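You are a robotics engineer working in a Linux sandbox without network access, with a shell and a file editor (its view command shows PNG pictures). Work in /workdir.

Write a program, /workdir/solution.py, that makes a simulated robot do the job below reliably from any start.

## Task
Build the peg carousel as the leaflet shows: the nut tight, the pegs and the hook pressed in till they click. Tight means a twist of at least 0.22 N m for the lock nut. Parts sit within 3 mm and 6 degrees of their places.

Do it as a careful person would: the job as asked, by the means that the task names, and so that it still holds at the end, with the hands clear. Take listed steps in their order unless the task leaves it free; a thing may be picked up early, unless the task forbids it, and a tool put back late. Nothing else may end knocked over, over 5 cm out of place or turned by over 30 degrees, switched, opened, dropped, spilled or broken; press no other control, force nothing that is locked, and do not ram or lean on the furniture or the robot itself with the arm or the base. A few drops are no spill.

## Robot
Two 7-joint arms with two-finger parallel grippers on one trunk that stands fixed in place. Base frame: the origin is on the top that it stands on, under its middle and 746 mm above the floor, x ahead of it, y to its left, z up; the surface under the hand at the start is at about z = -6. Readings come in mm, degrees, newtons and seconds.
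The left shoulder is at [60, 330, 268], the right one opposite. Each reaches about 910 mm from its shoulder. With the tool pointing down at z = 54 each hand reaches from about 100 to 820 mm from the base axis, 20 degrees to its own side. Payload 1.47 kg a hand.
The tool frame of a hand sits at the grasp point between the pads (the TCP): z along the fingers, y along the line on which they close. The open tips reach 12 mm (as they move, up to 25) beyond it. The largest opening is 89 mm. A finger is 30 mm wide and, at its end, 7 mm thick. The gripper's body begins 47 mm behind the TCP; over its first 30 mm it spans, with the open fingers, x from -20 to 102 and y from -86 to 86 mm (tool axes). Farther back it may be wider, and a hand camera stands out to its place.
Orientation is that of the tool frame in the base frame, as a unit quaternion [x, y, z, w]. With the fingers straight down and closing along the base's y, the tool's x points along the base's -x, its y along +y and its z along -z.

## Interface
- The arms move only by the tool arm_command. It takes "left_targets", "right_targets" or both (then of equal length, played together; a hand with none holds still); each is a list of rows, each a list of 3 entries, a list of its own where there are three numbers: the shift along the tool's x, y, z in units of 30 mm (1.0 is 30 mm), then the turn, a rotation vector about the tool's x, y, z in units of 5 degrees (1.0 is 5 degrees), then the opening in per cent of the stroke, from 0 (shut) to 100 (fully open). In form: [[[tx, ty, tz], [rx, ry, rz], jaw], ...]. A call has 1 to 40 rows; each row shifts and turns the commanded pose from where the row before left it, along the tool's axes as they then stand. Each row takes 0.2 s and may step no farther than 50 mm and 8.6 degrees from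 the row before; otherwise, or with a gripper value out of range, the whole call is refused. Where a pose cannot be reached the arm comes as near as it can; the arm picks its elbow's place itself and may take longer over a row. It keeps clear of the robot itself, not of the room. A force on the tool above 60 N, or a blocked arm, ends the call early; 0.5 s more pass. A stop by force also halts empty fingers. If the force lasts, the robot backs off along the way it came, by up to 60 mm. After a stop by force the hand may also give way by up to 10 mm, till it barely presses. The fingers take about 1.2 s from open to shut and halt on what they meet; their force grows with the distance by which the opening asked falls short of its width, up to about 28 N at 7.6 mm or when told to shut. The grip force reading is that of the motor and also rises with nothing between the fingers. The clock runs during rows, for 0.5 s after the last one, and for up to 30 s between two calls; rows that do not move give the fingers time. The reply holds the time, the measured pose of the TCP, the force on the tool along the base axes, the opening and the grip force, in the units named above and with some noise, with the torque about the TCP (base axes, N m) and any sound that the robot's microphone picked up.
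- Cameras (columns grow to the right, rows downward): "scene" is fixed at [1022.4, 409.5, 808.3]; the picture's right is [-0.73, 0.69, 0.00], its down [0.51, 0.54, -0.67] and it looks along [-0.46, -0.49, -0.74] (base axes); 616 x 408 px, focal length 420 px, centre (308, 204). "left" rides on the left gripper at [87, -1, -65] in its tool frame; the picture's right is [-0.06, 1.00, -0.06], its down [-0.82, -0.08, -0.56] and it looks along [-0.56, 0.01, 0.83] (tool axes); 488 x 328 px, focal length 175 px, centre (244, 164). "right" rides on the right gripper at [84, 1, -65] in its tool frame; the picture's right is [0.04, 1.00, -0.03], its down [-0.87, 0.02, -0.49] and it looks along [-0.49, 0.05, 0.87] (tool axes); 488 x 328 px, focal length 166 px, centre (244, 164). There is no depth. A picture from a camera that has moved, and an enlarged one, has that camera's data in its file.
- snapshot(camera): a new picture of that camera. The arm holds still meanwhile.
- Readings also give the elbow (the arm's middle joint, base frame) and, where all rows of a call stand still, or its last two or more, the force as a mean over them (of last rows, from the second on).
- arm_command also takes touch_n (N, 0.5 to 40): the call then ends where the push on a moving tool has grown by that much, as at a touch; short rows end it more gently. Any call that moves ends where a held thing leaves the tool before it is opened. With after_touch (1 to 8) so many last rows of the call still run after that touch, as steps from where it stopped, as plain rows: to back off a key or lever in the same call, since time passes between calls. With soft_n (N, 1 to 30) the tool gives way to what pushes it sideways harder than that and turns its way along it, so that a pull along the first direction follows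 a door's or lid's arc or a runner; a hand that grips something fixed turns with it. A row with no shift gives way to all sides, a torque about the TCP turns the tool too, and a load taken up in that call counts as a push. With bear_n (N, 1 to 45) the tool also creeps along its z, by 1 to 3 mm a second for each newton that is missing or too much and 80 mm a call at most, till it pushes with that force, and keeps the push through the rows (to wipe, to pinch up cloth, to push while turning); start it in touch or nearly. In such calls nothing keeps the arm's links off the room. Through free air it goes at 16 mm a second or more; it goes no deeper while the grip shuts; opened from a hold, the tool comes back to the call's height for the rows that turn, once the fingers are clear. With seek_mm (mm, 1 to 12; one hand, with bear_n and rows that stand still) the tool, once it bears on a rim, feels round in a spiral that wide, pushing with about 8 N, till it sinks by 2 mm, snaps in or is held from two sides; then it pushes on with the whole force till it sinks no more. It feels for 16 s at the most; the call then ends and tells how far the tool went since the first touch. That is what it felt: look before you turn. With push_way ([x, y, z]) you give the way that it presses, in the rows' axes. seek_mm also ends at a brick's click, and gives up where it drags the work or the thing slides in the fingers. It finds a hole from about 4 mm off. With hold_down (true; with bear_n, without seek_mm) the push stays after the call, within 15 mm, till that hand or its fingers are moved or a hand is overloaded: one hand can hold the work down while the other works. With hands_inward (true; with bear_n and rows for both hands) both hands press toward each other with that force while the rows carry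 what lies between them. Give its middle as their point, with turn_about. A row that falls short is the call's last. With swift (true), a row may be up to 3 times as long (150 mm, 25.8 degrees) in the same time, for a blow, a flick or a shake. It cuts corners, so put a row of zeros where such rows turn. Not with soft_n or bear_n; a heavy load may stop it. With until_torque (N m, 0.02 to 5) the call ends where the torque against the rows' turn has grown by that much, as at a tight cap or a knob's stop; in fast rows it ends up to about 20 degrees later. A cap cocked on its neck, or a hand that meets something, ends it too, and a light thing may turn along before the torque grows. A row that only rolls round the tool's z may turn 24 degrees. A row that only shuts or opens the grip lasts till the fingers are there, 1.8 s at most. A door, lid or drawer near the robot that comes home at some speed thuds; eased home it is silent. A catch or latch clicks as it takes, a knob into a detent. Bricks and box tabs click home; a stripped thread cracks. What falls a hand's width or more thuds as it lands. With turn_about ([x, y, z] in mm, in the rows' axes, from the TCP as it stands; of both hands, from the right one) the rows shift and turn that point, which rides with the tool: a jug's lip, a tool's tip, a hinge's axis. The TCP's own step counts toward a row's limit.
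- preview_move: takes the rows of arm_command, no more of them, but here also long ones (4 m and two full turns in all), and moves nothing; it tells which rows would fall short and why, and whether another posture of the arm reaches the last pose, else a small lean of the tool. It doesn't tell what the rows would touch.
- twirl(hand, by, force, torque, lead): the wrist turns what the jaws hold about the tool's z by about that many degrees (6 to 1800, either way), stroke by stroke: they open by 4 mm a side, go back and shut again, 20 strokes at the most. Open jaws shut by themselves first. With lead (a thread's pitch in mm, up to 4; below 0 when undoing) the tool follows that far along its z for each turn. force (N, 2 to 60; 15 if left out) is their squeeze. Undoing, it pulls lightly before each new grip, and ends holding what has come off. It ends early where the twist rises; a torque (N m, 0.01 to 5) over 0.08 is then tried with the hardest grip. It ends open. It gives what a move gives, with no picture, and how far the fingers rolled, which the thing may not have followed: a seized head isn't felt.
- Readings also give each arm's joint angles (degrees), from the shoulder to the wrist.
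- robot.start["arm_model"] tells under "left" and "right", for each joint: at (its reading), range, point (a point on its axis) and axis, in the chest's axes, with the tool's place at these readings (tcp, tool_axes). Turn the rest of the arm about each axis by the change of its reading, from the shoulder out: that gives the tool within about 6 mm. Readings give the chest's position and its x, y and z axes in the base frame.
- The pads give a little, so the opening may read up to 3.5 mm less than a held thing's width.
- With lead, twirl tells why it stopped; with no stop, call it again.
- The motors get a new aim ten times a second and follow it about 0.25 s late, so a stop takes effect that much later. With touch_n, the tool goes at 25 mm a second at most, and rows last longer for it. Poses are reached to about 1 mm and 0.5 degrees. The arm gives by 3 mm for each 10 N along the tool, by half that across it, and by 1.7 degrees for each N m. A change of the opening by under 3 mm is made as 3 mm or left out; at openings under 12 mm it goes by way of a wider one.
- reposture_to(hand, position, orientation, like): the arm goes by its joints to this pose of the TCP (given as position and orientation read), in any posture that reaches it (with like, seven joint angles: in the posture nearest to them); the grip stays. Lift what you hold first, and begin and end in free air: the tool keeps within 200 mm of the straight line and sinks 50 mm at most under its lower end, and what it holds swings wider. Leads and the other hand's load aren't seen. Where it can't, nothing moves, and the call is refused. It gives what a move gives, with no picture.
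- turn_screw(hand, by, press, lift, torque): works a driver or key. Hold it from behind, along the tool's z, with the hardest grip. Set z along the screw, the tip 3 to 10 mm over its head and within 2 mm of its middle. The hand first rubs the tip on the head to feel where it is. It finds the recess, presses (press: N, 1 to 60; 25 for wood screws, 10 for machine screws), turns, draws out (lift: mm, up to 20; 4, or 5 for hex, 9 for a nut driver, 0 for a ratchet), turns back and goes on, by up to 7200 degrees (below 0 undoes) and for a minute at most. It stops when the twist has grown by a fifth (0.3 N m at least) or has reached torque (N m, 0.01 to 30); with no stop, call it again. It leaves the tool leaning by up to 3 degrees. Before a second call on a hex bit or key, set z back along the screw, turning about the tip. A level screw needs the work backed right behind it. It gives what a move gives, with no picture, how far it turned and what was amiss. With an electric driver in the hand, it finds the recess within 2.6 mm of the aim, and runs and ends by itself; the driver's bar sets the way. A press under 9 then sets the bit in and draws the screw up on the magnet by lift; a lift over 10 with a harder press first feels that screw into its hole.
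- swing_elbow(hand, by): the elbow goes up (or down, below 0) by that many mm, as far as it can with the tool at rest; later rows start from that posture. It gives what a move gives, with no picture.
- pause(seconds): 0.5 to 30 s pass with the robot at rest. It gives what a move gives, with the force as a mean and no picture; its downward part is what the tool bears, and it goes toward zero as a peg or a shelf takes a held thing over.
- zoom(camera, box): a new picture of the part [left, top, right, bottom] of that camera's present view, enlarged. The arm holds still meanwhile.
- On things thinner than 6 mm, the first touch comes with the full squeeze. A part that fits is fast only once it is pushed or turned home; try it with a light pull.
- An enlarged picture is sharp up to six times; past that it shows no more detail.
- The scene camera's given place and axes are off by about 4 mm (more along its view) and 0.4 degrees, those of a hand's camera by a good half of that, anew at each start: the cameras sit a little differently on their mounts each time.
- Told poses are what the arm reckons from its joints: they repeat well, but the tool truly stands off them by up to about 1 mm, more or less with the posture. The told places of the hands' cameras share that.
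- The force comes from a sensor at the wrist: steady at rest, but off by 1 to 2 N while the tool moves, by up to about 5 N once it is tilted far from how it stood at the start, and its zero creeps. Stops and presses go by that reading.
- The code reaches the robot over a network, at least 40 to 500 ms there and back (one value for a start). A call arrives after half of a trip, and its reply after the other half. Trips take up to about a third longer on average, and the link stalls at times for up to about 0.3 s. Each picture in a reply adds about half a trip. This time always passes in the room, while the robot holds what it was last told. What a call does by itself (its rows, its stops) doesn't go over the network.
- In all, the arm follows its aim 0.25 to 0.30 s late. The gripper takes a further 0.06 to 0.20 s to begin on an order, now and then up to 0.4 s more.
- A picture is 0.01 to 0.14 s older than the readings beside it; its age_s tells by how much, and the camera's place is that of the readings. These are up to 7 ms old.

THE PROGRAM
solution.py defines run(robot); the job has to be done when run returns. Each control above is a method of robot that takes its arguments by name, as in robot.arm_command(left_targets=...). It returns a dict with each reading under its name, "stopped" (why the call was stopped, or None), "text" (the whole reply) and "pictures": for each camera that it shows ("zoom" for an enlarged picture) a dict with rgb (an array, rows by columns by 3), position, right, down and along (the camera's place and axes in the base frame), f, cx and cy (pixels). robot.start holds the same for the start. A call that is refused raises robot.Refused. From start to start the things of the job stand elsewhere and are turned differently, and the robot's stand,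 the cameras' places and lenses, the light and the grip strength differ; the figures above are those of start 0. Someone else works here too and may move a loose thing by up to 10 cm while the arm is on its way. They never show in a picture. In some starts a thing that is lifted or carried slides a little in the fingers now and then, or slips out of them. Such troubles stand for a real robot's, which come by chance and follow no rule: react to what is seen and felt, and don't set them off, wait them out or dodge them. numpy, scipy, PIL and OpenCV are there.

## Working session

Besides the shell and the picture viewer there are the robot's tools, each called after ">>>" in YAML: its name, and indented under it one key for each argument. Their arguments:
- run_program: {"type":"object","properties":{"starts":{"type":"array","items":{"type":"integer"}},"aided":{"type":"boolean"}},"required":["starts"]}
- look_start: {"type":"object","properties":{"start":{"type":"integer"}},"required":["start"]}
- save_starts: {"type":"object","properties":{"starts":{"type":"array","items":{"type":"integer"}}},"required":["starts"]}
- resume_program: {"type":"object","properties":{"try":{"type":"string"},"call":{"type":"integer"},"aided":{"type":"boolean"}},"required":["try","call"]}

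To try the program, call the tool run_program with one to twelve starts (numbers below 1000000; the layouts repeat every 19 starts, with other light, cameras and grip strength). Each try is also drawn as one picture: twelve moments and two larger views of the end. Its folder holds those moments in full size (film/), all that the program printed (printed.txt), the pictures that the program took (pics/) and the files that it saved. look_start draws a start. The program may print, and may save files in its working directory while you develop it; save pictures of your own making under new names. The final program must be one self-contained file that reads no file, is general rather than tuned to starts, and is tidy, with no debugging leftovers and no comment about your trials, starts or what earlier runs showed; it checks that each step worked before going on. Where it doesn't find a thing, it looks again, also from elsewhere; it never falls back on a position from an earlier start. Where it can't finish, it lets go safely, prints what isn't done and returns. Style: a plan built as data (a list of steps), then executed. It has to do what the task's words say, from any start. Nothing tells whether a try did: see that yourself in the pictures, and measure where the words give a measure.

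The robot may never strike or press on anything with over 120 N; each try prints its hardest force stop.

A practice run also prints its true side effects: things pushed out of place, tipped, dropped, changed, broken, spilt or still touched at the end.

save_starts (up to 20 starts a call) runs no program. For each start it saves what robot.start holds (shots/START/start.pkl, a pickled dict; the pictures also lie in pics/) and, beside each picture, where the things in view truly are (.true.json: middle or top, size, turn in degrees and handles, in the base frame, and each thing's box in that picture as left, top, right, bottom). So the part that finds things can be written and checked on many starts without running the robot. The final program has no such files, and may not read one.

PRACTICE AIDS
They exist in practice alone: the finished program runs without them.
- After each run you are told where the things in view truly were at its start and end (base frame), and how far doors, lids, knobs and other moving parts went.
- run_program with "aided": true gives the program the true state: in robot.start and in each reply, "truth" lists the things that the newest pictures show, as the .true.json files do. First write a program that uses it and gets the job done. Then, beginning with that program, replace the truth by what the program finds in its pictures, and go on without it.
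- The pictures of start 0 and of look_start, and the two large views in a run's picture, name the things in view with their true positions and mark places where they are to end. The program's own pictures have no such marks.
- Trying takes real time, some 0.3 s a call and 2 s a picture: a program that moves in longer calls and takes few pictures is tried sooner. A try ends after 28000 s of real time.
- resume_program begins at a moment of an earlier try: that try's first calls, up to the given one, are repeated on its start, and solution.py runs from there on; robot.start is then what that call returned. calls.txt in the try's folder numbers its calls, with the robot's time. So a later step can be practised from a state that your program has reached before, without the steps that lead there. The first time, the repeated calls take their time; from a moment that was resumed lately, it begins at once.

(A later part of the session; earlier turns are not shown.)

```bash
cd /workdir && wc -l src/*.py
```

```text
   137 src/a_base.py
   168 src/b_shapes.py
   193 src/c_photo.py
   154 src/d_parts.py
   178 src/e_find.py
   230 src/f_hand.py
    94 src/g_scene.py
   396 src/h_plan.py
   519 src/i_cell.py
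    57 src/j_run.py
  2126 total
```

```bash
cd /workdir && cat src/i_cell.py
```

```text
# ---------------------------------------------------------------- the robot at work

# Areas of the board, as ranges of x and y: its two halves, and the nooks in which a part can hide.
HALVES = (((-30, 420), (-205, 240)), ((-460, 30), (-205, 240)))
NOOKS = (((-140, 140), (-140, 140)), ((140, 360), (-110, 30)), ((140, 360), (40, 210)))
NUT_STROKE, TIGHT = 240, 0.22
WIGGLE = [angle * np.eye(6)[axis] for axis in (4, 3, 5, 4) for angle in (2, 0, -2, -2, 0, 2)]


class Cell:
    """Both hands, and what they can do."""

    def __init__(self, robot):
        self.link = Link(robot)
        self.hands = [Hand(self.link, side) for side in ("left", "right")]
        self.scene = self.planner = None
        self.expected = sum(kind.count for kind in KINDS)

    def set_board(self, board):
        """Begins the scene. Until the table has been surveyed, the room over it and round the leaflet is kept clear."""
        leaflet = glimpse_leaflet(board, self.link.robot.start["pictures"]["scene"])
        self.scene = Scene(board, [box(900, 900, (TABLE_TOP, 0)).at(board)]
                           + [leaflet.at(pose(x * board[:3, 0])) for x in (-15, 15)])
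        self.planner = Planner(self.scene, self.hands)
        for hand in self.hands:
            hand.walls = BEYOND.at(board)

    # ------------------------------------------------------------ moving

    def travel(self, hand, goal):
        """Takes a hand to a pose in free air; if need be, by way of the air over the hub or of its post."""
        hand.leave()
        hand.aim, overhead = goal, pose(self.scene.board[:3, 3] + (0, 0, 170), goal[:3, :3])
        if not self.swing(hand, goal) and not any(self.swing(hand, via) and self.swing(hand, goal)
                                                  for via in (overhead, self.post(hand))):
            raise Trouble(f"the {hand.side} arm has no free way")

    def swing(self, hand, goal):
        """Swings an arm to a pose; tells whether there was a way."""
        if norm(untwist(inv(hand.pose) @ goal)) > 12:
            route = self.planner.route(hand, goal)
            if route is None:
                return False
            hand.settle(route[0], 6)
            hand.jump(*route[1:])
        hand.settle(goal, 3)
        return True

    def post(self, hand):
        """The pose, out of the other hand's way, from which a hand watches the carousel."""
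        things, angles = self.scene.things(), lattice((490, 450, 410), (78, 66, 90, 102), (58, 50, 42))
        tools = np.array([hand.facing(self.scene.board[:3, 3], *some) for some in angles * (1, hand.sign, 1)])
        gaps = np.minimum(hand.postures(tools, things)[1], room(things, tools, hand.width) / 2)
        return tools[np.argmin(np.abs(angles - angles[0]) @ (0.03, 0.05, 0.1) + 8 * nearness(gaps, 8) + 99 * (gaps <= 0))]

    def retire(self, hand):
        """Takes a hand to its post. If it has no way there, the other goes first, or else it feels its way a little."""
        other, post = self.planner.other(hand), self.post(hand)
        hand.leave()
        if not (self.swing(hand, post) or self.swing(other, self.post(other)) and self.swing(hand, post)):
            toward = (post - hand.pose)[:3, 3]
            hand.move(pose(60 * toward / max(norm(toward), 60)) @ hand.pose, touch_n=5)
        self.travel(hand, post)

    def come_in(self, hand):
        """Brings a hand in that is near or past the table's end; from past it, high over what may stand there."""
        board = self.scene.board
        here = inv(board) @ hand.pose
        x, y, z = here[:3, 3]
        if x > 500:
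            hand.open(0)
            over = [(700, z, 0, 0), (700, max(z, 400), 10, 0), (680, 530, 30, 0), (470, 520, 20, 40)]
            for x, z, tilt, yaw in over if x > 595 else [(480, z, 0, 0)]:
                hand.settle(board @ shift(x, y, z) @ turn(y=-tilt) @ turn(z=-yaw) @ pose(axes=here[:3, :3]), 6, touch_n=6)

    def make_way(self, hand):
        self.retire(self.planner.other(hand))

    def stand_clear(self):
        for hand in self.hands:
            hand.leave()
        for hand in sorted(self.hands, key=lambda hand: -hand.sign * hand.pose[1, 3]):
            self.retire(hand)

    # ------------------------------------------------------------ looking

    def find_hub(self):
        """Looks for the hub's white top, from where the hands are and then from farther out."""
        middle = np.array([550, 0, -6 - TABLE_TOP])
        for ahead, hand in product((0, 70, 70), self.hands):
            if hand.sign * hand.pose[1, 3] < 420:
                hand.settle(shift(ahead, 0.3 * ahead * hand.sign) @ hand.pose, 3)
            photo = hand.photograph(middle[None], margin=1000)
            quality, board = spot_hub(photo, middle, 380, 2, range(60, 120, 10))
            note(1, 'hub spotted', quality, board[:3, 3])
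            if quality > 0.78:
                self.set_board(board)
                self.come_in(self.hands[0])
                return self.stand_clear()
        raise Trouble("the hub is not in view")

    def calibrate(self):
        """Fits the hub's pose, and the errors of both cameras and both arms, to pictures from many sides."""
        near, sightings = self.scene.hub[:3, 3], []
        for k, hand in enumerate(self.hands):
            outward, whites = heading(near - hand.shoulder), []
            views = [hand.facing(near, distance, outward + hand.sign * azimuth, polar)
                     for distance, azimuth, polar in ((230, 120, 55), (180, 110, 20), (230, 0, -15), (180, -110, 20))]
            for view in views + [self.post(hand)]:
                if np.isfinite(hand.effort(view, self.scene.things())[0]):
                    self.travel(hand, view)
                    photo = hand.photograph(near[None], margin=55)
                    T, white, quality = measure_hub(photo, near)
                    note(2, 'sighting', quality)
                    if quality > 0.75:
                        sightings.append((k, photo.T, inv(photo.T) @ T))
                        whites.append(white)
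            if len(whites) < 3:
                raise Trouble(f"the {hand.side} camera does not show the hub clearly")
            hand.white = np.median(whites, 0)

        def unpack(x):
            return pose(x[:3]) @ turn(z=x[3]), [(pose(v[:3]), twist(v[3:])) for v in x[4:].reshape(2, 9)]

        def misfit(x):
            board, errors = unpack(x)
            left = np.array([untwist(inv(board) @ errors[k][0] @ camera @ errors[k][1] @ seen)
                             for k, camera, seen in sightings])
            left[:, 5] = wrap(left[:, 5], 60)
            return np.r_[(left / (0.4, 0.4, 0.4, 0.5, 0.5, 0.15)).ravel(),
                         x[4:] / np.tile((0.5, 0.5, 0.5, 2, 2, 6, 0.25, 0.25, 0.25), 2)]

        first = sightings[0][1] @ sightings[0][2]
        fit = least_squares(misfit, np.r_[first[:3, 3], heading(first[:, 0]), np.zeros(18)])
        note(1, 'calibrated', fit.x, fit.fun.std())
        board, errors = unpack(fit.x)
        self.set_board(board)
        for hand, error in zip(self.hands, errors):
            hand.arm_error, hand.camera_error = error

    def look(self, hand, points, distance, count, tiles=1):
        """Photos of the points from several sides."""
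        self.make_way(hand)
        hand.leave()
        hand.open(STROKE)
        photos = []
        for _ in range(3 * count):
            try:
                self.travel(hand, self.planner.vantage(hand, points, distance, photos))
            except Trouble:
                note(1, 'TROUBLE vantage')
                hand.shunned += [hand.aim] * 3
                continue
            photos.append(hand.photograph(points, tiles, 25))
            if len(photos) == count:
                return photos
        raise Trouble(f"the {hand.side} hand has too few places to look from")

    def watch(self, points):
        """A photo of the points by each hand, from where it is."""
        return [hand.photograph(points).behind(self.planner.other(hand).shape) for hand in self.hands]

    def inspect(self):
        self.scene.inspect(self.watch(np.concatenate([arm.skin for arm in self.scene.arms.values()])))

    def survey(self, *areas):
        """Looks over areas of the board, checks the loose parts known there and finds the others."""
        scene, albums, is_first = self.scene, [], len(areas) > 1
        for area in areas:
            low, high = np.transpose(area)
            hand, size = self.hands[int(sum(area[0]) < 0)], norm(high - low)
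            floor = apply(scene.board, lattice(*np.linspace(low + 25, high - 25, 15).T, [MAT_TOP + 8]))
            albums.append(self.look(hand, floor[scene.jig.distance(floor) > 2], 130 + 0.4 * size, 4, 1 + int(size > 400)))
            if hand.wood is None:
                hand.white, hand.wood = learn_palette(scene.board, [photo.behind(scene.jig) for photo in albums[-1]])
            for photo in albums[-1]:
                photo.white, photo.wood = hand.white, hand.wood
        if is_first:
            photos = sum(albums, [])
            scene.furniture = [find_leaflet(scene.board, photos)]
            scene.furniture += find_cloth(scene.board, [photo.behind(scene.solids) for photo in photos])
        for area, photos in zip(areas, albums):
            region = box(*area, 200).at(scene.board)
            for part in [part for part in scene.loose if region.distance(part.middle) < 0]:
                scene.confirm(part, photos)
            photos = [photo.behind(scene.things(*scene.loose)) for photo in photos]
            note(1, 'survey', area, keep=(area, photos, scene))
            scene.loose += find_racked(scene.board, photos, scene.parts)
            for kind in (HOOK, ARM, YELLOW, RED, NUT):
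                scene.loose += search(kind, scene, area, photos)
        note(1, 'found', [sum(part.kind is kind for part in scene.parts) for kind in KINDS])

    def survey_round(self, part):
        x, y, _ = apply(inv(self.scene.board), part.middle)
        self.survey(((x - 140, x + 140), np.clip((y - 140, y + 140), *HALVES[0][1])))

    def take_stock(self, kind):
        """Searches on as long as a part has gone missing or none of this kind is at hand."""
        scene = self.scene
        for area in NOOKS + HALVES:
            if len(scene.parts) < self.expected or not any(part.kind is kind for part in scene.loose):
                self.survey(area)
        self.expected = len(scene.parts)

    def follow(self, part, photos, **options):
        """Updates a loose part's pose and tells how it has changed."""
        before = part.T
        if not self.scene.confirm(part, photos, **options):
            self.survey_round(part)
            raise Trouble(f"the {part.kind.name} is no longer where it was seen")
        return part.T @ inv(before)

    def examine(self, part):
        """Takes a close look at a part that lies about."""
        if not part.racked:
            self.follow(part, self.look(self.planner.by_side(part)[0], part.skin[::4], 210, 2))

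    def check_seat(self, part, spoke):
        """Tells whether a part sits in its seat, and if so counts it as built in."""
        scene, kind = self.scene, part.kind
        photos = self.watch(np.r_[part.skin, scene.hub_corners])
        T = scene.refit(part, photos, slack=(2, 2, 4, 3, 3, 4), shape=kind.top)
        if T is None or abs(T[2, 3] - part.T[2, 3]) > 4:
            return False
        scene.built[kind, spoke], part.racked = part, True
        scene.inspect(photos)
        return True

    def check_grip(self, hand, photos):
        """Measures how the load lies in the fingers."""
        load, tool = hand.load, hand.pose
        play = 5 if load.pinch.is_round else 1
        T = self.scene.refit(Part(load.kind, tool @ load.T), photos, slack=(5, 0.6, 5, play, 15, play),
                             reaches=(9, 7, 5, 3, 2, 1.5, 1), pivot=tool @ pose((load.T @ load.pinch.frame)[:3, 3]))
        if T is None:
            raise Trouble(f"the {load.kind.name} does not lie in the fingers as it was taken")
        load.T = inv(tool) @ T

    # ------------------------------------------------------------ handling

    def take(self, part, reach):
        """Picks a loose part up, and returns the hand that holds it."""
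        hand, middle = reach.hand, part.middle
        note(1, 'take', part.kind.name, apply(inv(self.scene.board), middle), hand.side, 'cost', reach.cost, 'w', reach.load.pinch.width, reach.opening, 'tilt', arccos(-reach.way[-1][2, 2]), len(reach.way), len(reach.exit), truth=part)
        part.misses += 1
        self.make_way(hand)
        self.travel(hand, reach.way[0])
        hand.open(reach.opening)
        change = self.follow(part, [hand.photograph(part.skin)], slack=(4, 4, 0.05, 0.05, 0.05, 6), pivot=pose(middle))
        if norm(part.middle - middle) > 5:
            raise Trouble(f"the {part.kind.name} has been moved")
        hand.enter(change @ reach.way)
        hand.grasp(part, reach.load.pinch)
        self.scene.loose.remove(part)
        hand.exit = list(change @ reach.exit)
        hand.leave()
        return hand

    def fetch(self, part, seat=None):
        """Looks at a part and picks it up; if it lies badly, frees it instead."""
        self.examine(part)
        reach = self.planner.pick(part, seat)
        if reach is None or (part.misses > 2 and not part.racked):
            part.misses = 0 if reach else part.misses + 1
            self.free(part)
        return self.take(part, reach)

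    def free(self, part):
        """Does one thing toward getting at a part: lays a neighbour aside, or rakes the part into the open."""
        planner, name = self.planner, part.kind.name
        neighbour = planner.in_the_way(part, Planner.pick)
        raking = None if neighbour else planner.raking(part)
        if raking:
            self.rake(part, *raking)
            raise Trouble(f"the {name} had to be raked out first")
        neighbour = neighbour or planner.in_the_way(part, Planner.raking)
        if neighbour is None:
            raise Trouble(f"the fingers cannot get at the {name}")
        self.examine(neighbour)
        reach = planner.pick(neighbour)
        if reach:
            self.put_down(self.take(neighbour, reach))
        raise Trouble(f"a {neighbour.kind.name} lay in the way of the {name}")

    def rake(self, part, hand, way, reach):
        """Draws a part along with the shut fingers, or with an arm borrowed from the hub."""
        note(1, 'rake', part.kind.name, hand.side, bool(reach), (inv(self.scene.board) @ way)[2:, :3, 3])
        if reach:
            arm = self.scene.built.pop(RAKE)
            self.scene.loose.append(arm)
            self.take(arm, reach)
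            self.check_grip(hand, self.watch(apply(hand.pose, hand.load.skin)))
            way = way @ reach.load.T @ inv(hand.load.T)
        self.make_way(hand)
        self.travel(hand, way[0])
        if not reach:
            hand.open(0)
        hand.enter(way[:4])
        hand.move(way[4], touch_n=6)
        hand.exit[0] = way[1] @ inv(way[4]) @ hand.pose
        hand.leave()
        if reach:
            self.put_down(hand)
        self.survey_round(part)

    def hand_over(self, giver, seat):
        """Passes the load to the other hand, which takes it so that it can seat it."""
        load, meeting = giver.load, self.planner.meeting(giver, giver.load, seat)
        if meeting is None:
            raise Trouble(f"the {load.kind.name} has to be taken anew")
        place, reach = meeting
        taker, planned = reach.hand, Part(load.kind, place @ load.T)
        note(1, 'handover', apply(inv(self.scene.board), place[:3, 3]), place[:3, 2], reach.way[0][:3, 2], reach.cost)
        self.travel(giver, place)
        taker.open(reach.opening)
        self.travel(taker, reach.way[0])
        self.check_grip(giver, self.watch(planned.skin))
        part = Part(load.kind, giver.pose @ load.T)
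        way = part.T @ inv(planned.T) @ reach.way
        if room(giver.shape, way, reach.opening).min() < 0:
            raise Trouble(f"the {load.kind.name} has slid too far to be passed on")
        taker.enter(way)
        taker.grasp(part, reach.load.pinch)
        giver.open(load.pinch.width + OPENINGS[0])
        taker.exit, giver.exit = [], [giver.pose @ shift(z=-STANDOFF)]
        giver.leave()
        return taker

    def put_down(self, hand):
        """Lays the load on a free spot of the mat."""
        hand.leave()
        self.make_way(hand)
        load, tool = hand.load, self.planner.resting(hand, hand.load)
        self.travel(hand, shift(z=20) @ tool @ shift(z=-STANDOFF))
        hand.exit = [hand.pose]
        if not hand.move(shift(z=8) @ tool, touch_n=3):
            hand.move(shift(z=-1) @ tool, touch_n=3)
        self.scene.loose.append(Part(load.kind, hand.pose @ load.T))
        hand.open(load.pinch.width + OPENINGS[0])
        hand.leave()

    def insert(self, hand, spoke):
        """Lowers the load into its seat and lets it go."""
        scene, load, kind = self.scene, hand.load, hand.load.kind
        place = self.planner.seating(hand, load, scene.seat(kind, spoke))
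        if place is None:
            raise Trouble(f"the {kind.name} cannot be seated as it is held")
        spin, clicks = inv(scene.seat(kind, spoke)) @ place, self.link.clicks

        def above(height):
            return shift(z=height) @ scene.seat(kind, spoke) @ spin @ inv(load.T)

        def height():
            return (hand.pose @ load.T - scene.seat(kind, spoke))[2, 3]

        self.make_way(hand)
        self.travel(hand, above(kind.entry + 36))
        hand.move(above(kind.entry + 18), touch_n=5)
        photos = self.watch(np.r_[apply(hand.pose, load.skin), apply(place, kind.skin), scene.hub_corners])
        self.check_grip(hand, photos)
        scene.inspect([photo.behind(load.bulk.at(hand.pose)) for photo in photos])
        hand.settle(above(kind.entry + 3), 0.35, touch_n=4)
        hand.exit = [above(max(kind.entry, 15) + HOVER)]
        hand.move(above(-0.5), touch_n=4)
        note(1, 'lowered', height(), (hand.pose @ load.T - scene.seat(kind, spoke))[:2, 3], hand.reading('contact_force'))
        down = (-hand.pose[2, :3]).tolist()
        if height() > 2:
            hand.play(np.zeros((5, 6)), bear_n=9, push_way=down, **({"seek_mm": 4} if height() > 0.6 * kind.entry else {}))
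            note(1, 'sought', height(), (hand.pose @ load.T - scene.seat(kind, spoke))[:2, 3])
        if 2 < height() < kind.entry - 4:
            hand.play(WIGGLE, bear_n=14, push_way=down)
            note(1, 'wiggled', height(), (hand.pose @ load.T - scene.seat(kind, spoke))[:2, 3])
        if height() > 4:
            raise Trouble(f"the {kind.name} does not go into its seat")
        hand.open(load.pinch.width + RELEASE)
        hand.leave()
        if not self.check_seat(Part(kind, scene.seat(kind, spoke) @ spin, clicked=self.link.clicks > clicks), spoke):
            raise Trouble(f"the {kind.name} does not sit in its seat")

    # ------------------------------------------------------------ the steps of the job

    def place(self, kind, spoke=0):
        """Fetches a part and sets it into its seat, unless it is there already."""
        scene = self.scene
        if len(scene.parts) < self.expected and (kind, spoke) not in scene.built:
            self.stand_clear()
            self.check_seat(Part(kind, scene.seat(kind, spoke)), spoke)
        if (kind, spoke) in scene.built:
            return
        self.take_stock(kind)
        wanted, seat = [part for part in scene.loose if part.kind is kind], scene.seat(kind, spoke)
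        if not wanted:
            raise Trouble(f"no {kind.name} is to be seen")
        hand = self.fetch(self.planner.easiest(wanted), seat)
        if self.planner.seating(hand, hand.load, seat) is None:
            hand = self.hand_over(hand, seat)
        self.insert(hand, spoke)

    def uncover(self):
        """Frees the parts that lie too far under the rack for the fingers, while an arm can still serve as a rake."""
        scene = self.scene
        self.place(*RAKE)
        self.take_stock(NUT)
        for part in scene.loose:
            if not part.racked and scene.jig.distance(part.skin + (0, 0, 48)).min() < 0:
                self.examine(part)
                if not self.planner.without(scene.loose).pick(part):
                    self.free(part)

    def tighten(self):
        """One hand keeps the carousel from turning while the other screws the nut down and twists it tight."""
        scene, nut = self.scene, self.scene.built[NUT, 0]
        hand, middle, astride = self.planner.screwing()
        helper = self.planner.other(hand)
        note(1, 'screwing', hand.side, arccos(-astride[2, 2]), apply(inv(scene.board), astride[:3, 3]))
        self.make_way(hand)
        self.travel(hand, shift(z=HOVER) @ middle @ turn(z=-NUT_STROKE / 2))
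        self.travel(helper, astride @ shift(z=-STANDOFF))
        helper.open(38)
        helper.enter([helper.pose, astride])
        helper.open(26.5)
        hand.exit, met = [hand.pose], False
        left = (nut.T[2, 3] - scene.hub[2, 3] - NUT_HOME) / LEAD * 360
        while not met and left > -900:
            start = middle @ turn(z=-NUT_STROKE / 2)
            hand.open(46)
            hand.roll(-NUT_STROKE / 2 - untwist(inv(middle) @ hand.pose)[5], 24)
            hand.settle(start, 1, touch_n=5)
            zero = hand.reading("torque")[2]
            hand.open(0)
            if abs(hand.width - 35) > 3:
                raise Trouble("the fingers do not hold the nut by its knob")
            met = hand.roll(NUT_STROKE, 24 if left > 2 * NUT_STROKE else 6, bear_n=3, until_torque=0.12)
            left -= NUT_STROKE
            middle[2, 3] = hand.pose[2, 3]
            note(1, 'stroke', left, middle[2, 3] - scene.hub[2, 3] - 5 - tip(36), helper.reading('contact_force'))
        tight = hand.wrench(1.45 * TIGHT, zero) > 1.15 * TIGHT
        hand.open(46)
        helper.open(38)
        hand.exit = [shift(z=HOVER) @ hand.pose]
        self.stand_clear()
        photos = self.watch(apply(scene.hub, lattice((-120, 120), (-120, 120), [0])))
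        nut.T = scene.hub @ shift(z=NUT_HOME + 1)
        scene.inspect(photos)
        T = scene.refit(nut, photos, slack=(1, 1, 6, 0.1, 0.1, 0.1))
        if T is not None:
            nut.T = T
        if not tight or nut.T[2, 3] - scene.hub[2, 3] > NUT_HOME + 2:
            raise Trouble("the nut is not down and tight")

    def press(self, kind, spoke=0):
        """Presses a part in with the fingertips till it clicks. Outer pegs would tip the carousel: it is held down."""
        scene, part = self.scene, self.scene.built[kind, spoke]
        if part.clicked:
            return
        stands = self.planner.pressing(part, [scene.built[YELLOW, (spoke + k) % 6] for k in (2, 3, 4) if kind is RED])
        if len(stands) == 1:
            self.make_way(stands[0][0])
        else:
            self.stand_clear()
        planned = [rest.T for _, rest, _ in stands]
        for hand, _, tool in stands:
            self.travel(hand, shift(z=HOVER + 45 * (kind is HOOK)) @ tool)
            hand.open(22 * (kind is HOOK))
        self.inspect()
        clicks = self.link.clicks
        for (hand, rest, tool), before in zip(stands, planned):
            tool = pose(rest.T[:3, 3] - before[:3, 3]) @ tool
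            hand.enter([hand.pose, shift(z=2) @ tool])
            hand.open(0)
            hand.move(shift(z=-4) @ tool, touch_n=3)
            if rest is not part:
                hand.play(np.zeros((3, 6)), bear_n=14, hold_down=True, push_way=(hand.plumb @ tool[:3, :3]).tolist())
        for force in (16, 28, 40):
            hand.move(pose(45 * hand.plumb) @ hand.pose, touch_n=force)
            note(1, 'pressed', force, (hand.pose - tool)[:3, 3], [h.reading('contact_force') for h in self.hands])
            part.clicked = self.link.clicks > clicks
            if part.clicked:
                break
        hand.open(22 * (kind is HOOK))
        for hand, _, _ in reversed(stands):
            hand.leave()
        if not part.clicked:
            raise Trouble(f"the {kind.name} did not click")

    def straighten(self):
        """Sets the arms, which have play in their sockets, straight: the fingers shut where their ends belong."""
        scene = self.scene
        self.inspect()
        for spoke in SPOKES:
            if scene.askew(spoke) > 0.8:
                hand, astride = self.planner.straightening(spoke)
                self.make_way(hand)
                self.travel(hand, scene.seat(ARM, spoke) @ astride @ shift(z=-STANDOFF))
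                hand.open(ASTRIDE)
                self.inspect()
                note(1, 'straighten', spoke, hand.side, arccos(-astride[2, 2]), heading(scene.hub[:, 0]), np.array([scene.askew(k) for k in range(6)]))
                hand.enter([hand.pose, scene.seat(ARM, spoke) @ astride])
                hand.open(0)
                hand.open(ASTRIDE)
                hand.leave()
        self.stand_clear()
        self.inspect()
        note(1, 'straightened', heading(scene.hub[:, 0]), np.array([scene.askew(k) for k in range(6)]))
        if max(map(scene.askew, SPOKES)) > 1.7:
            raise Trouble("an arm is not yet straight")

    def recover(self):
        """After a trouble: both hands back to free air, and empty."""
        for hand in sorted(self.hands, key=lambda hand: hand.load is not None):
            hand.shunned.append(hand.aim)
            if hand.load is None and hand.jaw == 0 and hand.width > 2:
                hand.open(hand.width + OPENINGS[0])
            hand.leave()
        for hand in self.hands:
            if hand.load:
                self.put_down(hand)
```

```bash
cd /workdir && cat src/f_hand.py src/g_scene.py src/j_run.py
```

```text
# ---------------------------------------------------------------- one hand

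class Link:
    """The robot, its latest readings and the number of clicks heard so far."""

    def __init__(self, robot):
        self.robot, self.readings, self.clicks = robot, robot.start, 0

    def call(self, name, **arguments):
        try:
            reply = getattr(self.robot, name)(**arguments)
        except self.robot.Refused as reason:
            raise Trouble(f"{name} was refused: {reason}") from None
        if "left_position" in reply:
            self.readings = reply
        self.clicks += any(sound in str(reply.get("heard")) for sound in ("snap", "click"))
        return reply


class Hand:
    """One arm with its gripper and camera.

    load is the part held, with its pose in the tool's frame; exit lists the poses that lead back to free air.
    aim is the pose that it last set out for; shunned lists the aims that ended in a trouble.
    """

    def __init__(self, link, side):
        self.link, self.side, self.sign = link, side, 1 if side == "left" else -1
        self.chain = Chain(link.readings, side)
        self.shoulder = self.chain.points[0]
        self.first = link.readings["pictures"][side]
        self.mount = inv(self.chain.tool) @ camera_pose(self.first)
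        self.arm_error, self.camera_error = np.eye(4), np.eye(4)
        self.white, self.wood = np.full(3, 230.0), None
        self.jaw, self.load, self.exit, self.walls = 100.0, None, [], NOTHING
        self.aim, self.shunned = self.pose, []

    def reading(self, name):
        return np.array(self.link.readings[f"{self.side}_{name}"], float)

    @property
    def pose(self):
        return self.arm_error @ read_pose(self.link.readings, self.side)

    @property
    def width(self):
        return int(round(float(self.reading("gripper_width"))))

    @property
    def joints(self):
        return np.radians(self.reading("joint angles"))

    @property
    def shape(self):
        return self.shape_at(self.pose, self.joints)

    @property
    def plumb(self):
        """The way to push for a force straight down: under load the arm gives way outward."""
        inward = (self.shoulder - self.pose[:3, 3]) * (1, 1, 0)
        return 0.27 * inward / norm(inward) - (0, 0, 0.96)

    def shape_at(self, tool, joints):
        limbs = (disc(45, 40).at(pose(point)) for point in self.limbs(joints[None])[0])
        return union(union(PALM, fingers(self.width)).at(tool), *limbs)

    def limbs(self, Q):
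        """The middles of the balls that fill the arm, for each posture."""
        _, points, axes = self.chain.forward(Q)
        joint, along, far, across, out = LIMBS.T
        return points[:, joint] + self.sign * (out[:, None] * axes[:, across] - far[:, None] * axes[:, along])

    def arm_room(self, obstacles, Q):
        """How near the arm comes to the obstacles. The shoulder's ball cannot dodge them and counts less."""
        limbs = self.limbs(Q)
        gaps = obstacles.distance(limbs, LIMB + 30) - LIMB
        gaps[:, 0] = 9 + gaps[:, 0] / 5
        return np.minimum(gaps, 2 + (self.walls.distance(limbs, LIMB + 60) - LIMB) / 6).min(1)

    def postures(self, tools, obstacles):
        """A posture for each tool pose, and the room that it leaves round the arm (none where it is out of reach)."""
        tools = np.reshape(tools, (-1, 4, 4))
        best, gaps, tight = np.zeros((len(tools), 7)), np.full(len(tools), -np.inf), np.arange(len(tools))
        for swivel in (0, 0.5, -0.5, 0.9):
            Q, reached = self.chain.solve(tools[tight], swivel)
            found = np.where(reached, self.arm_room(obstacles, Q), -np.inf)
            better = found > gaps[tight] + 1.5
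            best[tight[better]], gaps[tight[better]] = Q[better], found[better]
            tight = np.flatnonzero((gaps < 7) & (gaps > -50))
        from_base = norm(tools[:, :2] @ (0, 0, -100, 1) - self.shoulder[:2], axis=1)
        return best, np.minimum(gaps, (from_base - 160) / 5)

    def effort(self, tools, obstacles):
        """A cost of tool poses, for stretched joints and the way there; infinite where the arm cannot be."""
        Q, gaps = self.postures(tools, obstacles)
        base, elbow, wrist, roll = np.degrees(np.abs(Q[:, [0, 3, 5, 6]])).T
        awkward = np.maximum([(base - 75) / 15, (45 - elbow) / 15, (elbow - 150) / 15, (25 - wrist) / 10, (roll - 135) / 25], 0)
        cost = awkward.sum(0) + 3 * nearness(gaps, 8) + 0.25 * np.abs(Q - self.joints).max(1)
        for aim in self.shunned:
            cost += 3 * (norm((np.reshape(tools, (-1, 4, 4)) - aim) * (200, 200, 200, 1), axis=(1, 2)) < 110)
        return np.where(gaps > 2, cost, np.inf)

    def checked(self, reply, may_stop=False):
        """Whether the call was stopped; a lost part or a stop that was not asked for is a trouble."""
        if self.load and self.width < 3:
            lost, self.load = self.load, None
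            raise Trouble(f"the {lost.kind.name} slipped out of the fingers")
        if reply["stopped"] and not may_stop:
            raise Trouble(f"the {self.side} arm was stopped: {reply['stopped']}")
        return bool(reply["stopped"])

    def play(self, steps, **options):
        """Runs steps (shift and turn in the tool's axes)."""
        rows = [[(step[:3] / 30).tolist(), (step[3:] / 5).tolist(), self.jaw] for step in np.array(steps, float)]
        return self.checked(self.link.call("arm_command", **{self.side + "_targets": rows}, **options), bool(options))

    def move(self, goal, **options):
        """Goes straight to a pose; tells whether a touch ended the move."""
        way = untwist(inv(self.pose) @ goal)
        count = int(max(norm(way[:3]) / 40, norm(way[3:]) / 8)) + 1
        return self.play([np.r_[way[:3] @ twist(way * k / count)[:3, :3], way[3:]] / count for k in range(count)],
                         **options)

    def settle(self, goal, within, **options):
        """Goes to a pose and corrects what the arm lags behind."""
        for count in range(4):
            way = untwist(inv(self.pose) @ goal)
            if max(norm(way[:3]), norm(way[3:])) < within:
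                break
            if count > 1 and norm(way[:3]) > 12:
                raise Trouble(f"the {self.side} arm falls short")
            if self.move(goal if norm(way) > 3 else self.pose @ twist(0.7 * way), **options):
                return True
        return False

    def roll(self, angle, pace, **options):
        """Turns about the tool's z, by at most so many degrees a row."""
        count = int(np.ceil(abs(angle) / pace))
        return count > 0 and self.play([(0, 0, 0, 0, 0, angle / count)] * count, **options)

    def wrench(self, torque, zero):
        """Turns on in small steps till this twist (N m) stays at rest; returns the greatest twist felt."""
        felt = [0]
        while len(felt) < 30 and max(felt) < torque:
            self.roll(1.5, 1.5)
            felt.append(abs(self.reading("torque")[2] - zero))
        note(1, 'wrench', np.array(felt))
        return max(felt)

    def enter(self, way):
        """Feels along a way from free air to a grip."""
        self.settle(way[0], 1.5)
        for here, goal in zip(way, way[1:]):
            self.exit.insert(0, here)
            self.settle(goal, 0.6, touch_n=5)
            if norm(self.pose[:3, 3] - goal[:3, 3]) > 3:
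                raise Trouble(f"the {self.side} hand met something on its way")

    def leave(self):
        """Goes back to free air."""
        while self.exit:
            goal = self.exit.pop(0)
            sideways = norm((goal - self.pose)[:2, 3]) > 10
            if self.settle(goal, 4, touch_n=7 if sideways else 14) and self.load:
                raise Trouble(f"the {self.load.kind.name} is caught")

    def jump(self, goal, joints, splits=2):
        """Swings to a posture by the joints, in two halves if the robot does not take it as one."""
        half = (self.joints + joints) / 2
        between, told = self.chain.forward(half[None])[0][0], inv(self.arm_error) @ goal
        try:
            reply = self.link.call("reposture_to", hand=self.side, position=told[:3, 3].tolist(),
                                   orientation=Rotation.from_matrix(told[:3, :3]).as_quat().tolist(),
                                   like=np.degrees(joints).tolist())
        except Trouble:
            note(1, 'split', np.degrees(self.joints), np.degrees(joints), self.pose[:3, 3], between[:3, 3], goal[:3, 3])
            if not splits:
                raise
            self.jump(between, half, splits - 1)
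            self.jump(goal, joints, splits - 1)
        else:
            self.checked(reply)

    def open(self, width):
        self.load = None
        if abs(self.jaw * STROKE / 100 - width) > 1:
            self.jaw = float(min(100, 100 * width / STROKE))
            self.play([np.zeros(6)])

    def grasp(self, part, pinch):
        """Shuts the fingers on a part, and checks by their opening that they hold it as meant."""
        self.open(0)
        if not -3.5 <= self.width - pinch.width <= (7 if pinch.is_round and pinch.width < 10 else 2.5):
            found = self.width
            self.open(max(found, pinch.width) + 10)
            raise Trouble(f"the fingers shut to {found} mm on the {part.kind.name}, not {pinch.width} mm")
        self.load = Part(part.kind, squared(inv(self.pose) @ part.T, pinch), pinch)

    def facing(self, point, distance, azimuth, polar, spin=0.0, gaze=20.0):
        """The tool pose whose camera sees a point from that direction, gaze degrees off the tool's z."""
        sight = pose(point) @ turn(z=azimuth) @ turn(y=polar) @ shift(z=distance) @ turn(x=180)
        return sight @ turn(z=spin) @ turn(y=gaze) @ pose(-self.mount[:3, 3])

    def view(self, tool):
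        """The camera's whole view at a tool pose, with the fingers in it."""
        return Photo(self.first["rgb"], self.first["f"], (self.first["cx"], self.first["cy"]),
                     tool @ self.mount @ self.camera_error, screens=union(PALM[:1], fingers(self.width)).at(tool))

    def photograph(self, points, tiles=1, margin=15):
        """An enlarged picture that holds the points, put together from tiles by tiles pictures."""
        view = self.view(self.pose)
        pixels, border = view.project(points), margin * view.scale(points)[:, None]
        pixels = np.clip(np.r_[pixels - border, pixels + border], 0, view.size)
        zoom = min(6.0, tiles * (view.size / (np.ptp(pixels, axis=0) + 1e-6)).min())
        tile = view.size / max(zoom, tiles + 0.02)
        corner = np.clip((pixels.min(0) + pixels.max(0) - tiles * tile) / 2, 0, view.size - tiles * tile - 1e-6)
        f, centre = view.f * view.size[0] / tile[0], (view.centre + 0.5 - corner) * view.size / tile
        pieces = []
        for row, column in product(range(tiles), repeat=2):
            low = corner + tile * (column, row)
            picture = self.link.call("zoom", camera=self.side, box=np.r_[low, low + tile].tolist())["pictures"]["zoom"]
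            k = f / picture["f"]
            offset = centre - 0.5 - view.size * (column, row) - k * (np.array([picture["cx"], picture["cy"]]) - 0.5)
            pieces.append(cv2.warpAffine(picture["rgb"], np.c_[k * np.eye(2), offset], view.size.tolist(),
                                         borderMode=cv2.BORDER_REPLICATE))
        rgb = np.vstack([np.hstack(pieces[k:k + tiles]) for k in range(0, len(pieces), tiles)])
        return Photo(rgb, f, centre, self.arm_error @ camera_pose(picture) @ self.camera_error,
                     self.white, self.wood, view.screens)


# ---------------------------------------------------------------- what is where

class Scene:
    """The board and the things round it, the loose parts, and the parts built in by (kind, spoke)."""

    def __init__(self, board, furniture):
        self.board = self.hub = board
        self.jig, self.furniture = union(GROUND, JIG).at(board), furniture
        self.loose, self.built = [], {}

    @property
    def solids(self):
        return union(self.jig, *self.furniture)

    @property
    def parts(self):
        return self.loose + list(self.built.values())

    @property
    def arms(self):
        return {spoke: part for (kind, spoke), part in self.built.items() if kind is ARM}

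    @property
    def hub_corners(self):
        return apply(self.hub, lattice((-25, 25), (-25, 25), [0]))

    def things(self, *but):
        return union(self.solids, *(part.bulk for part in self.parts if part not in but))

    def seat(self, kind, spoke):
        """The pose in which a part is let go on the carousel."""
        if kind is ARM:
            return self.hub @ turn(z=60 * spoke) @ shift(SOCKET_RADIUS)
        if kind in (NUT, HOOK):
            return self.hub @ shift(z=THREAD_START if kind is NUT else HOOK_HOME)
        return self.arms[spoke].T @ shift(EYES[kind is RED], 0, 8)

    def askew(self, spoke):
        """How far an arm's outer eye lies beside its place."""
        return abs(apply(inv(self.seat(ARM, spoke)) @ self.arms[spoke].T, (EYES[1], 0, 0))[1])

    def refit(self, part, photos, **options):
        """A part's pose in these photos, or None if they show that it is not near where it was."""
        kind, others = part.kind, self.things(part)
        photos = [photo.behind(others) for photo in photos]
        fits = [locate(Part(kind, part.T @ turn(z=spin)), photos, **options)
                for spin in (range(0, 180, 30) if kind in (YELLOW, RED) else [0])]
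        T, met = max(fits, key=lambda fit: fit[1].mean())
        note(2, 'refit', kind.name, met.mean(), len(met), untwist(inv(part.T) @ T), keep=(kind, part.T, T, photos))
        if len(met) < 30:
            return part.T
        if kind.is_round:
            T = T @ turn(z=heading((inv(T) @ part.T)[:, 0]))
        return T if met.mean() > 0.5 else None

    def confirm(self, part, photos, **options):
        """Tells whether a loose part is near where it was, and follows it; if it is not, it is struck off."""
        if part.racked:
            options = {"slack": (2, 2, 0.05, 0.05, 0.05, 3), "pivot": pose(part.middle), "shape": part.kind.top}
        T = self.refit(part, photos, **options)
        if T is None or (part.racked and norm(apply(T, part.kind.middle) - part.middle) > 5):
            self.loose.remove(part)
            return False
        part.T = T
        return True

    def inspect(self, photos):
        """Follows the carousel, which may turn in its cup, and the arms, which have play in their sockets."""
        arms, before = self.arms, self.hub
        if arms:
            bars = np.concatenate([apply(arm.T, lattice((25, 35, 62, 70, 78), (-4, 4), [8])) for arm in arms.values()])
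            turns = [self.hub @ turn(z=angle) for angle in sorted(range(-28, 29, 4), key=abs)]
            scores = [shown(photos, "blue", apply(T @ inv(before), bars)) for T in turns]
            self.hub = turns[np.argmax(scores) if max(scores) > scores[0] + 0.15 else 0]
        if len(arms) < ARM.count:
            things = union(self.jig, *(arm.bulk.at(self.hub @ inv(before)) for arm in arms.values()))
            T, met = fit_edges(socket_outline, [photo.layers("white") for photo in photos], self.hub,
                               [photo.behind(things) for photo in photos], (1, 1, 0.1, 0.01, 0.01, 4), (3, 2, 1, 0.7))
            note(2, 'hub', met.mean(), len(met), untwist(inv(self.hub) @ T))
            self.hub = T if met.mean() > 0.55 and len(met) > 30 else self.hub
        for part in self.built.values():
            part.T = self.hub @ inv(before) @ part.T
        for arm in arms.values():
            T = self.refit(arm, photos, slack=(0.7, 0.7, 0.05, 0.01, 0.01, 2), reaches=(5, 3, 2, 1), pivot=arm.T)
            arm.T = arm.T if T is None else T
        if len(arms) == ARM.count:
            tenons = apply(inv(self.hub), [arms[spoke].T[:3, 3] for spoke in range(6)])
            middle = tenons.mean(0) * (1, 1, 0)
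            self.hub = self.hub @ pose(middle) @ turn(z=wrap(heading((tenons - middle).T), 60).mean())
        for (kind, spoke), part in self.built.items():
            if kind in (YELLOW, RED):
                part.T = self.seat(kind, spoke)


# ---------------------------------------------------------------- the plan

Step = namedtuple("Step", "name action arguments", defaults=[()])
SPOKES = (3, 4, 2, 5, 1, 0)
ATTEMPTS = 12


def each_spoke(name, action, kind):
    return [Step(f"{name} {kind.name} {count}", action, (kind, spoke)) for count, spoke in enumerate(SPOKES, 1)]


PLAN = [
    Step("find the hub", Cell.find_hub),
    Step("measure the hub", Cell.calibrate),
    Step("find the parts", Cell.survey, HALVES),
    *each_spoke("set in", Cell.place, ARM),
    Step("free what lies under the rack", Cell.uncover),
    Step("set the lock nut on", Cell.place, (NUT,)),
    Step("tighten the lock nut", Cell.tighten),
    *each_spoke("set in", Cell.place, YELLOW),
    *each_spoke("press in", Cell.press, YELLOW),
    *each_spoke("set in", Cell.place, RED),
    *each_spoke("press in", Cell.press, RED),
    Step("set the hook on", Cell.place, (HOOK,)),
    Step("press the hook in", Cell.press, (HOOK,)),
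    Step("straighten the arms", Cell.straighten),
    Step("take the hands away", Cell.stand_clear),
]


def attempt(cell, step):
    """Tries a step till it works; tells whether it did. A measurement with too little in view counts as a trouble."""
    for hand in cell.hands:
        hand.shunned.clear()
    for count in range(ATTEMPTS):
        try:
            if count or step is PLAN[-1]:
                cell.recover()
            step.action(cell, *step.arguments)
            return True
        except (Trouble, ValueError, cv2.error) as trouble:
            note(1, '' if isinstance(trouble, Trouble) else 'EXC ' + traceback.format_exc())
            print(f"{step.name}: {trouble}")
    return False


def run(robot):
    cell = Cell(robot)
    for index, step in enumerate(PLAN):
        if not attempt(cell, step):
            if cell.scene:
                attempt(cell, PLAN[-1])
            print("Not done:", ", ".join(step.name for step in PLAN[index:]))
            return
    print("The carousel is built.")
```

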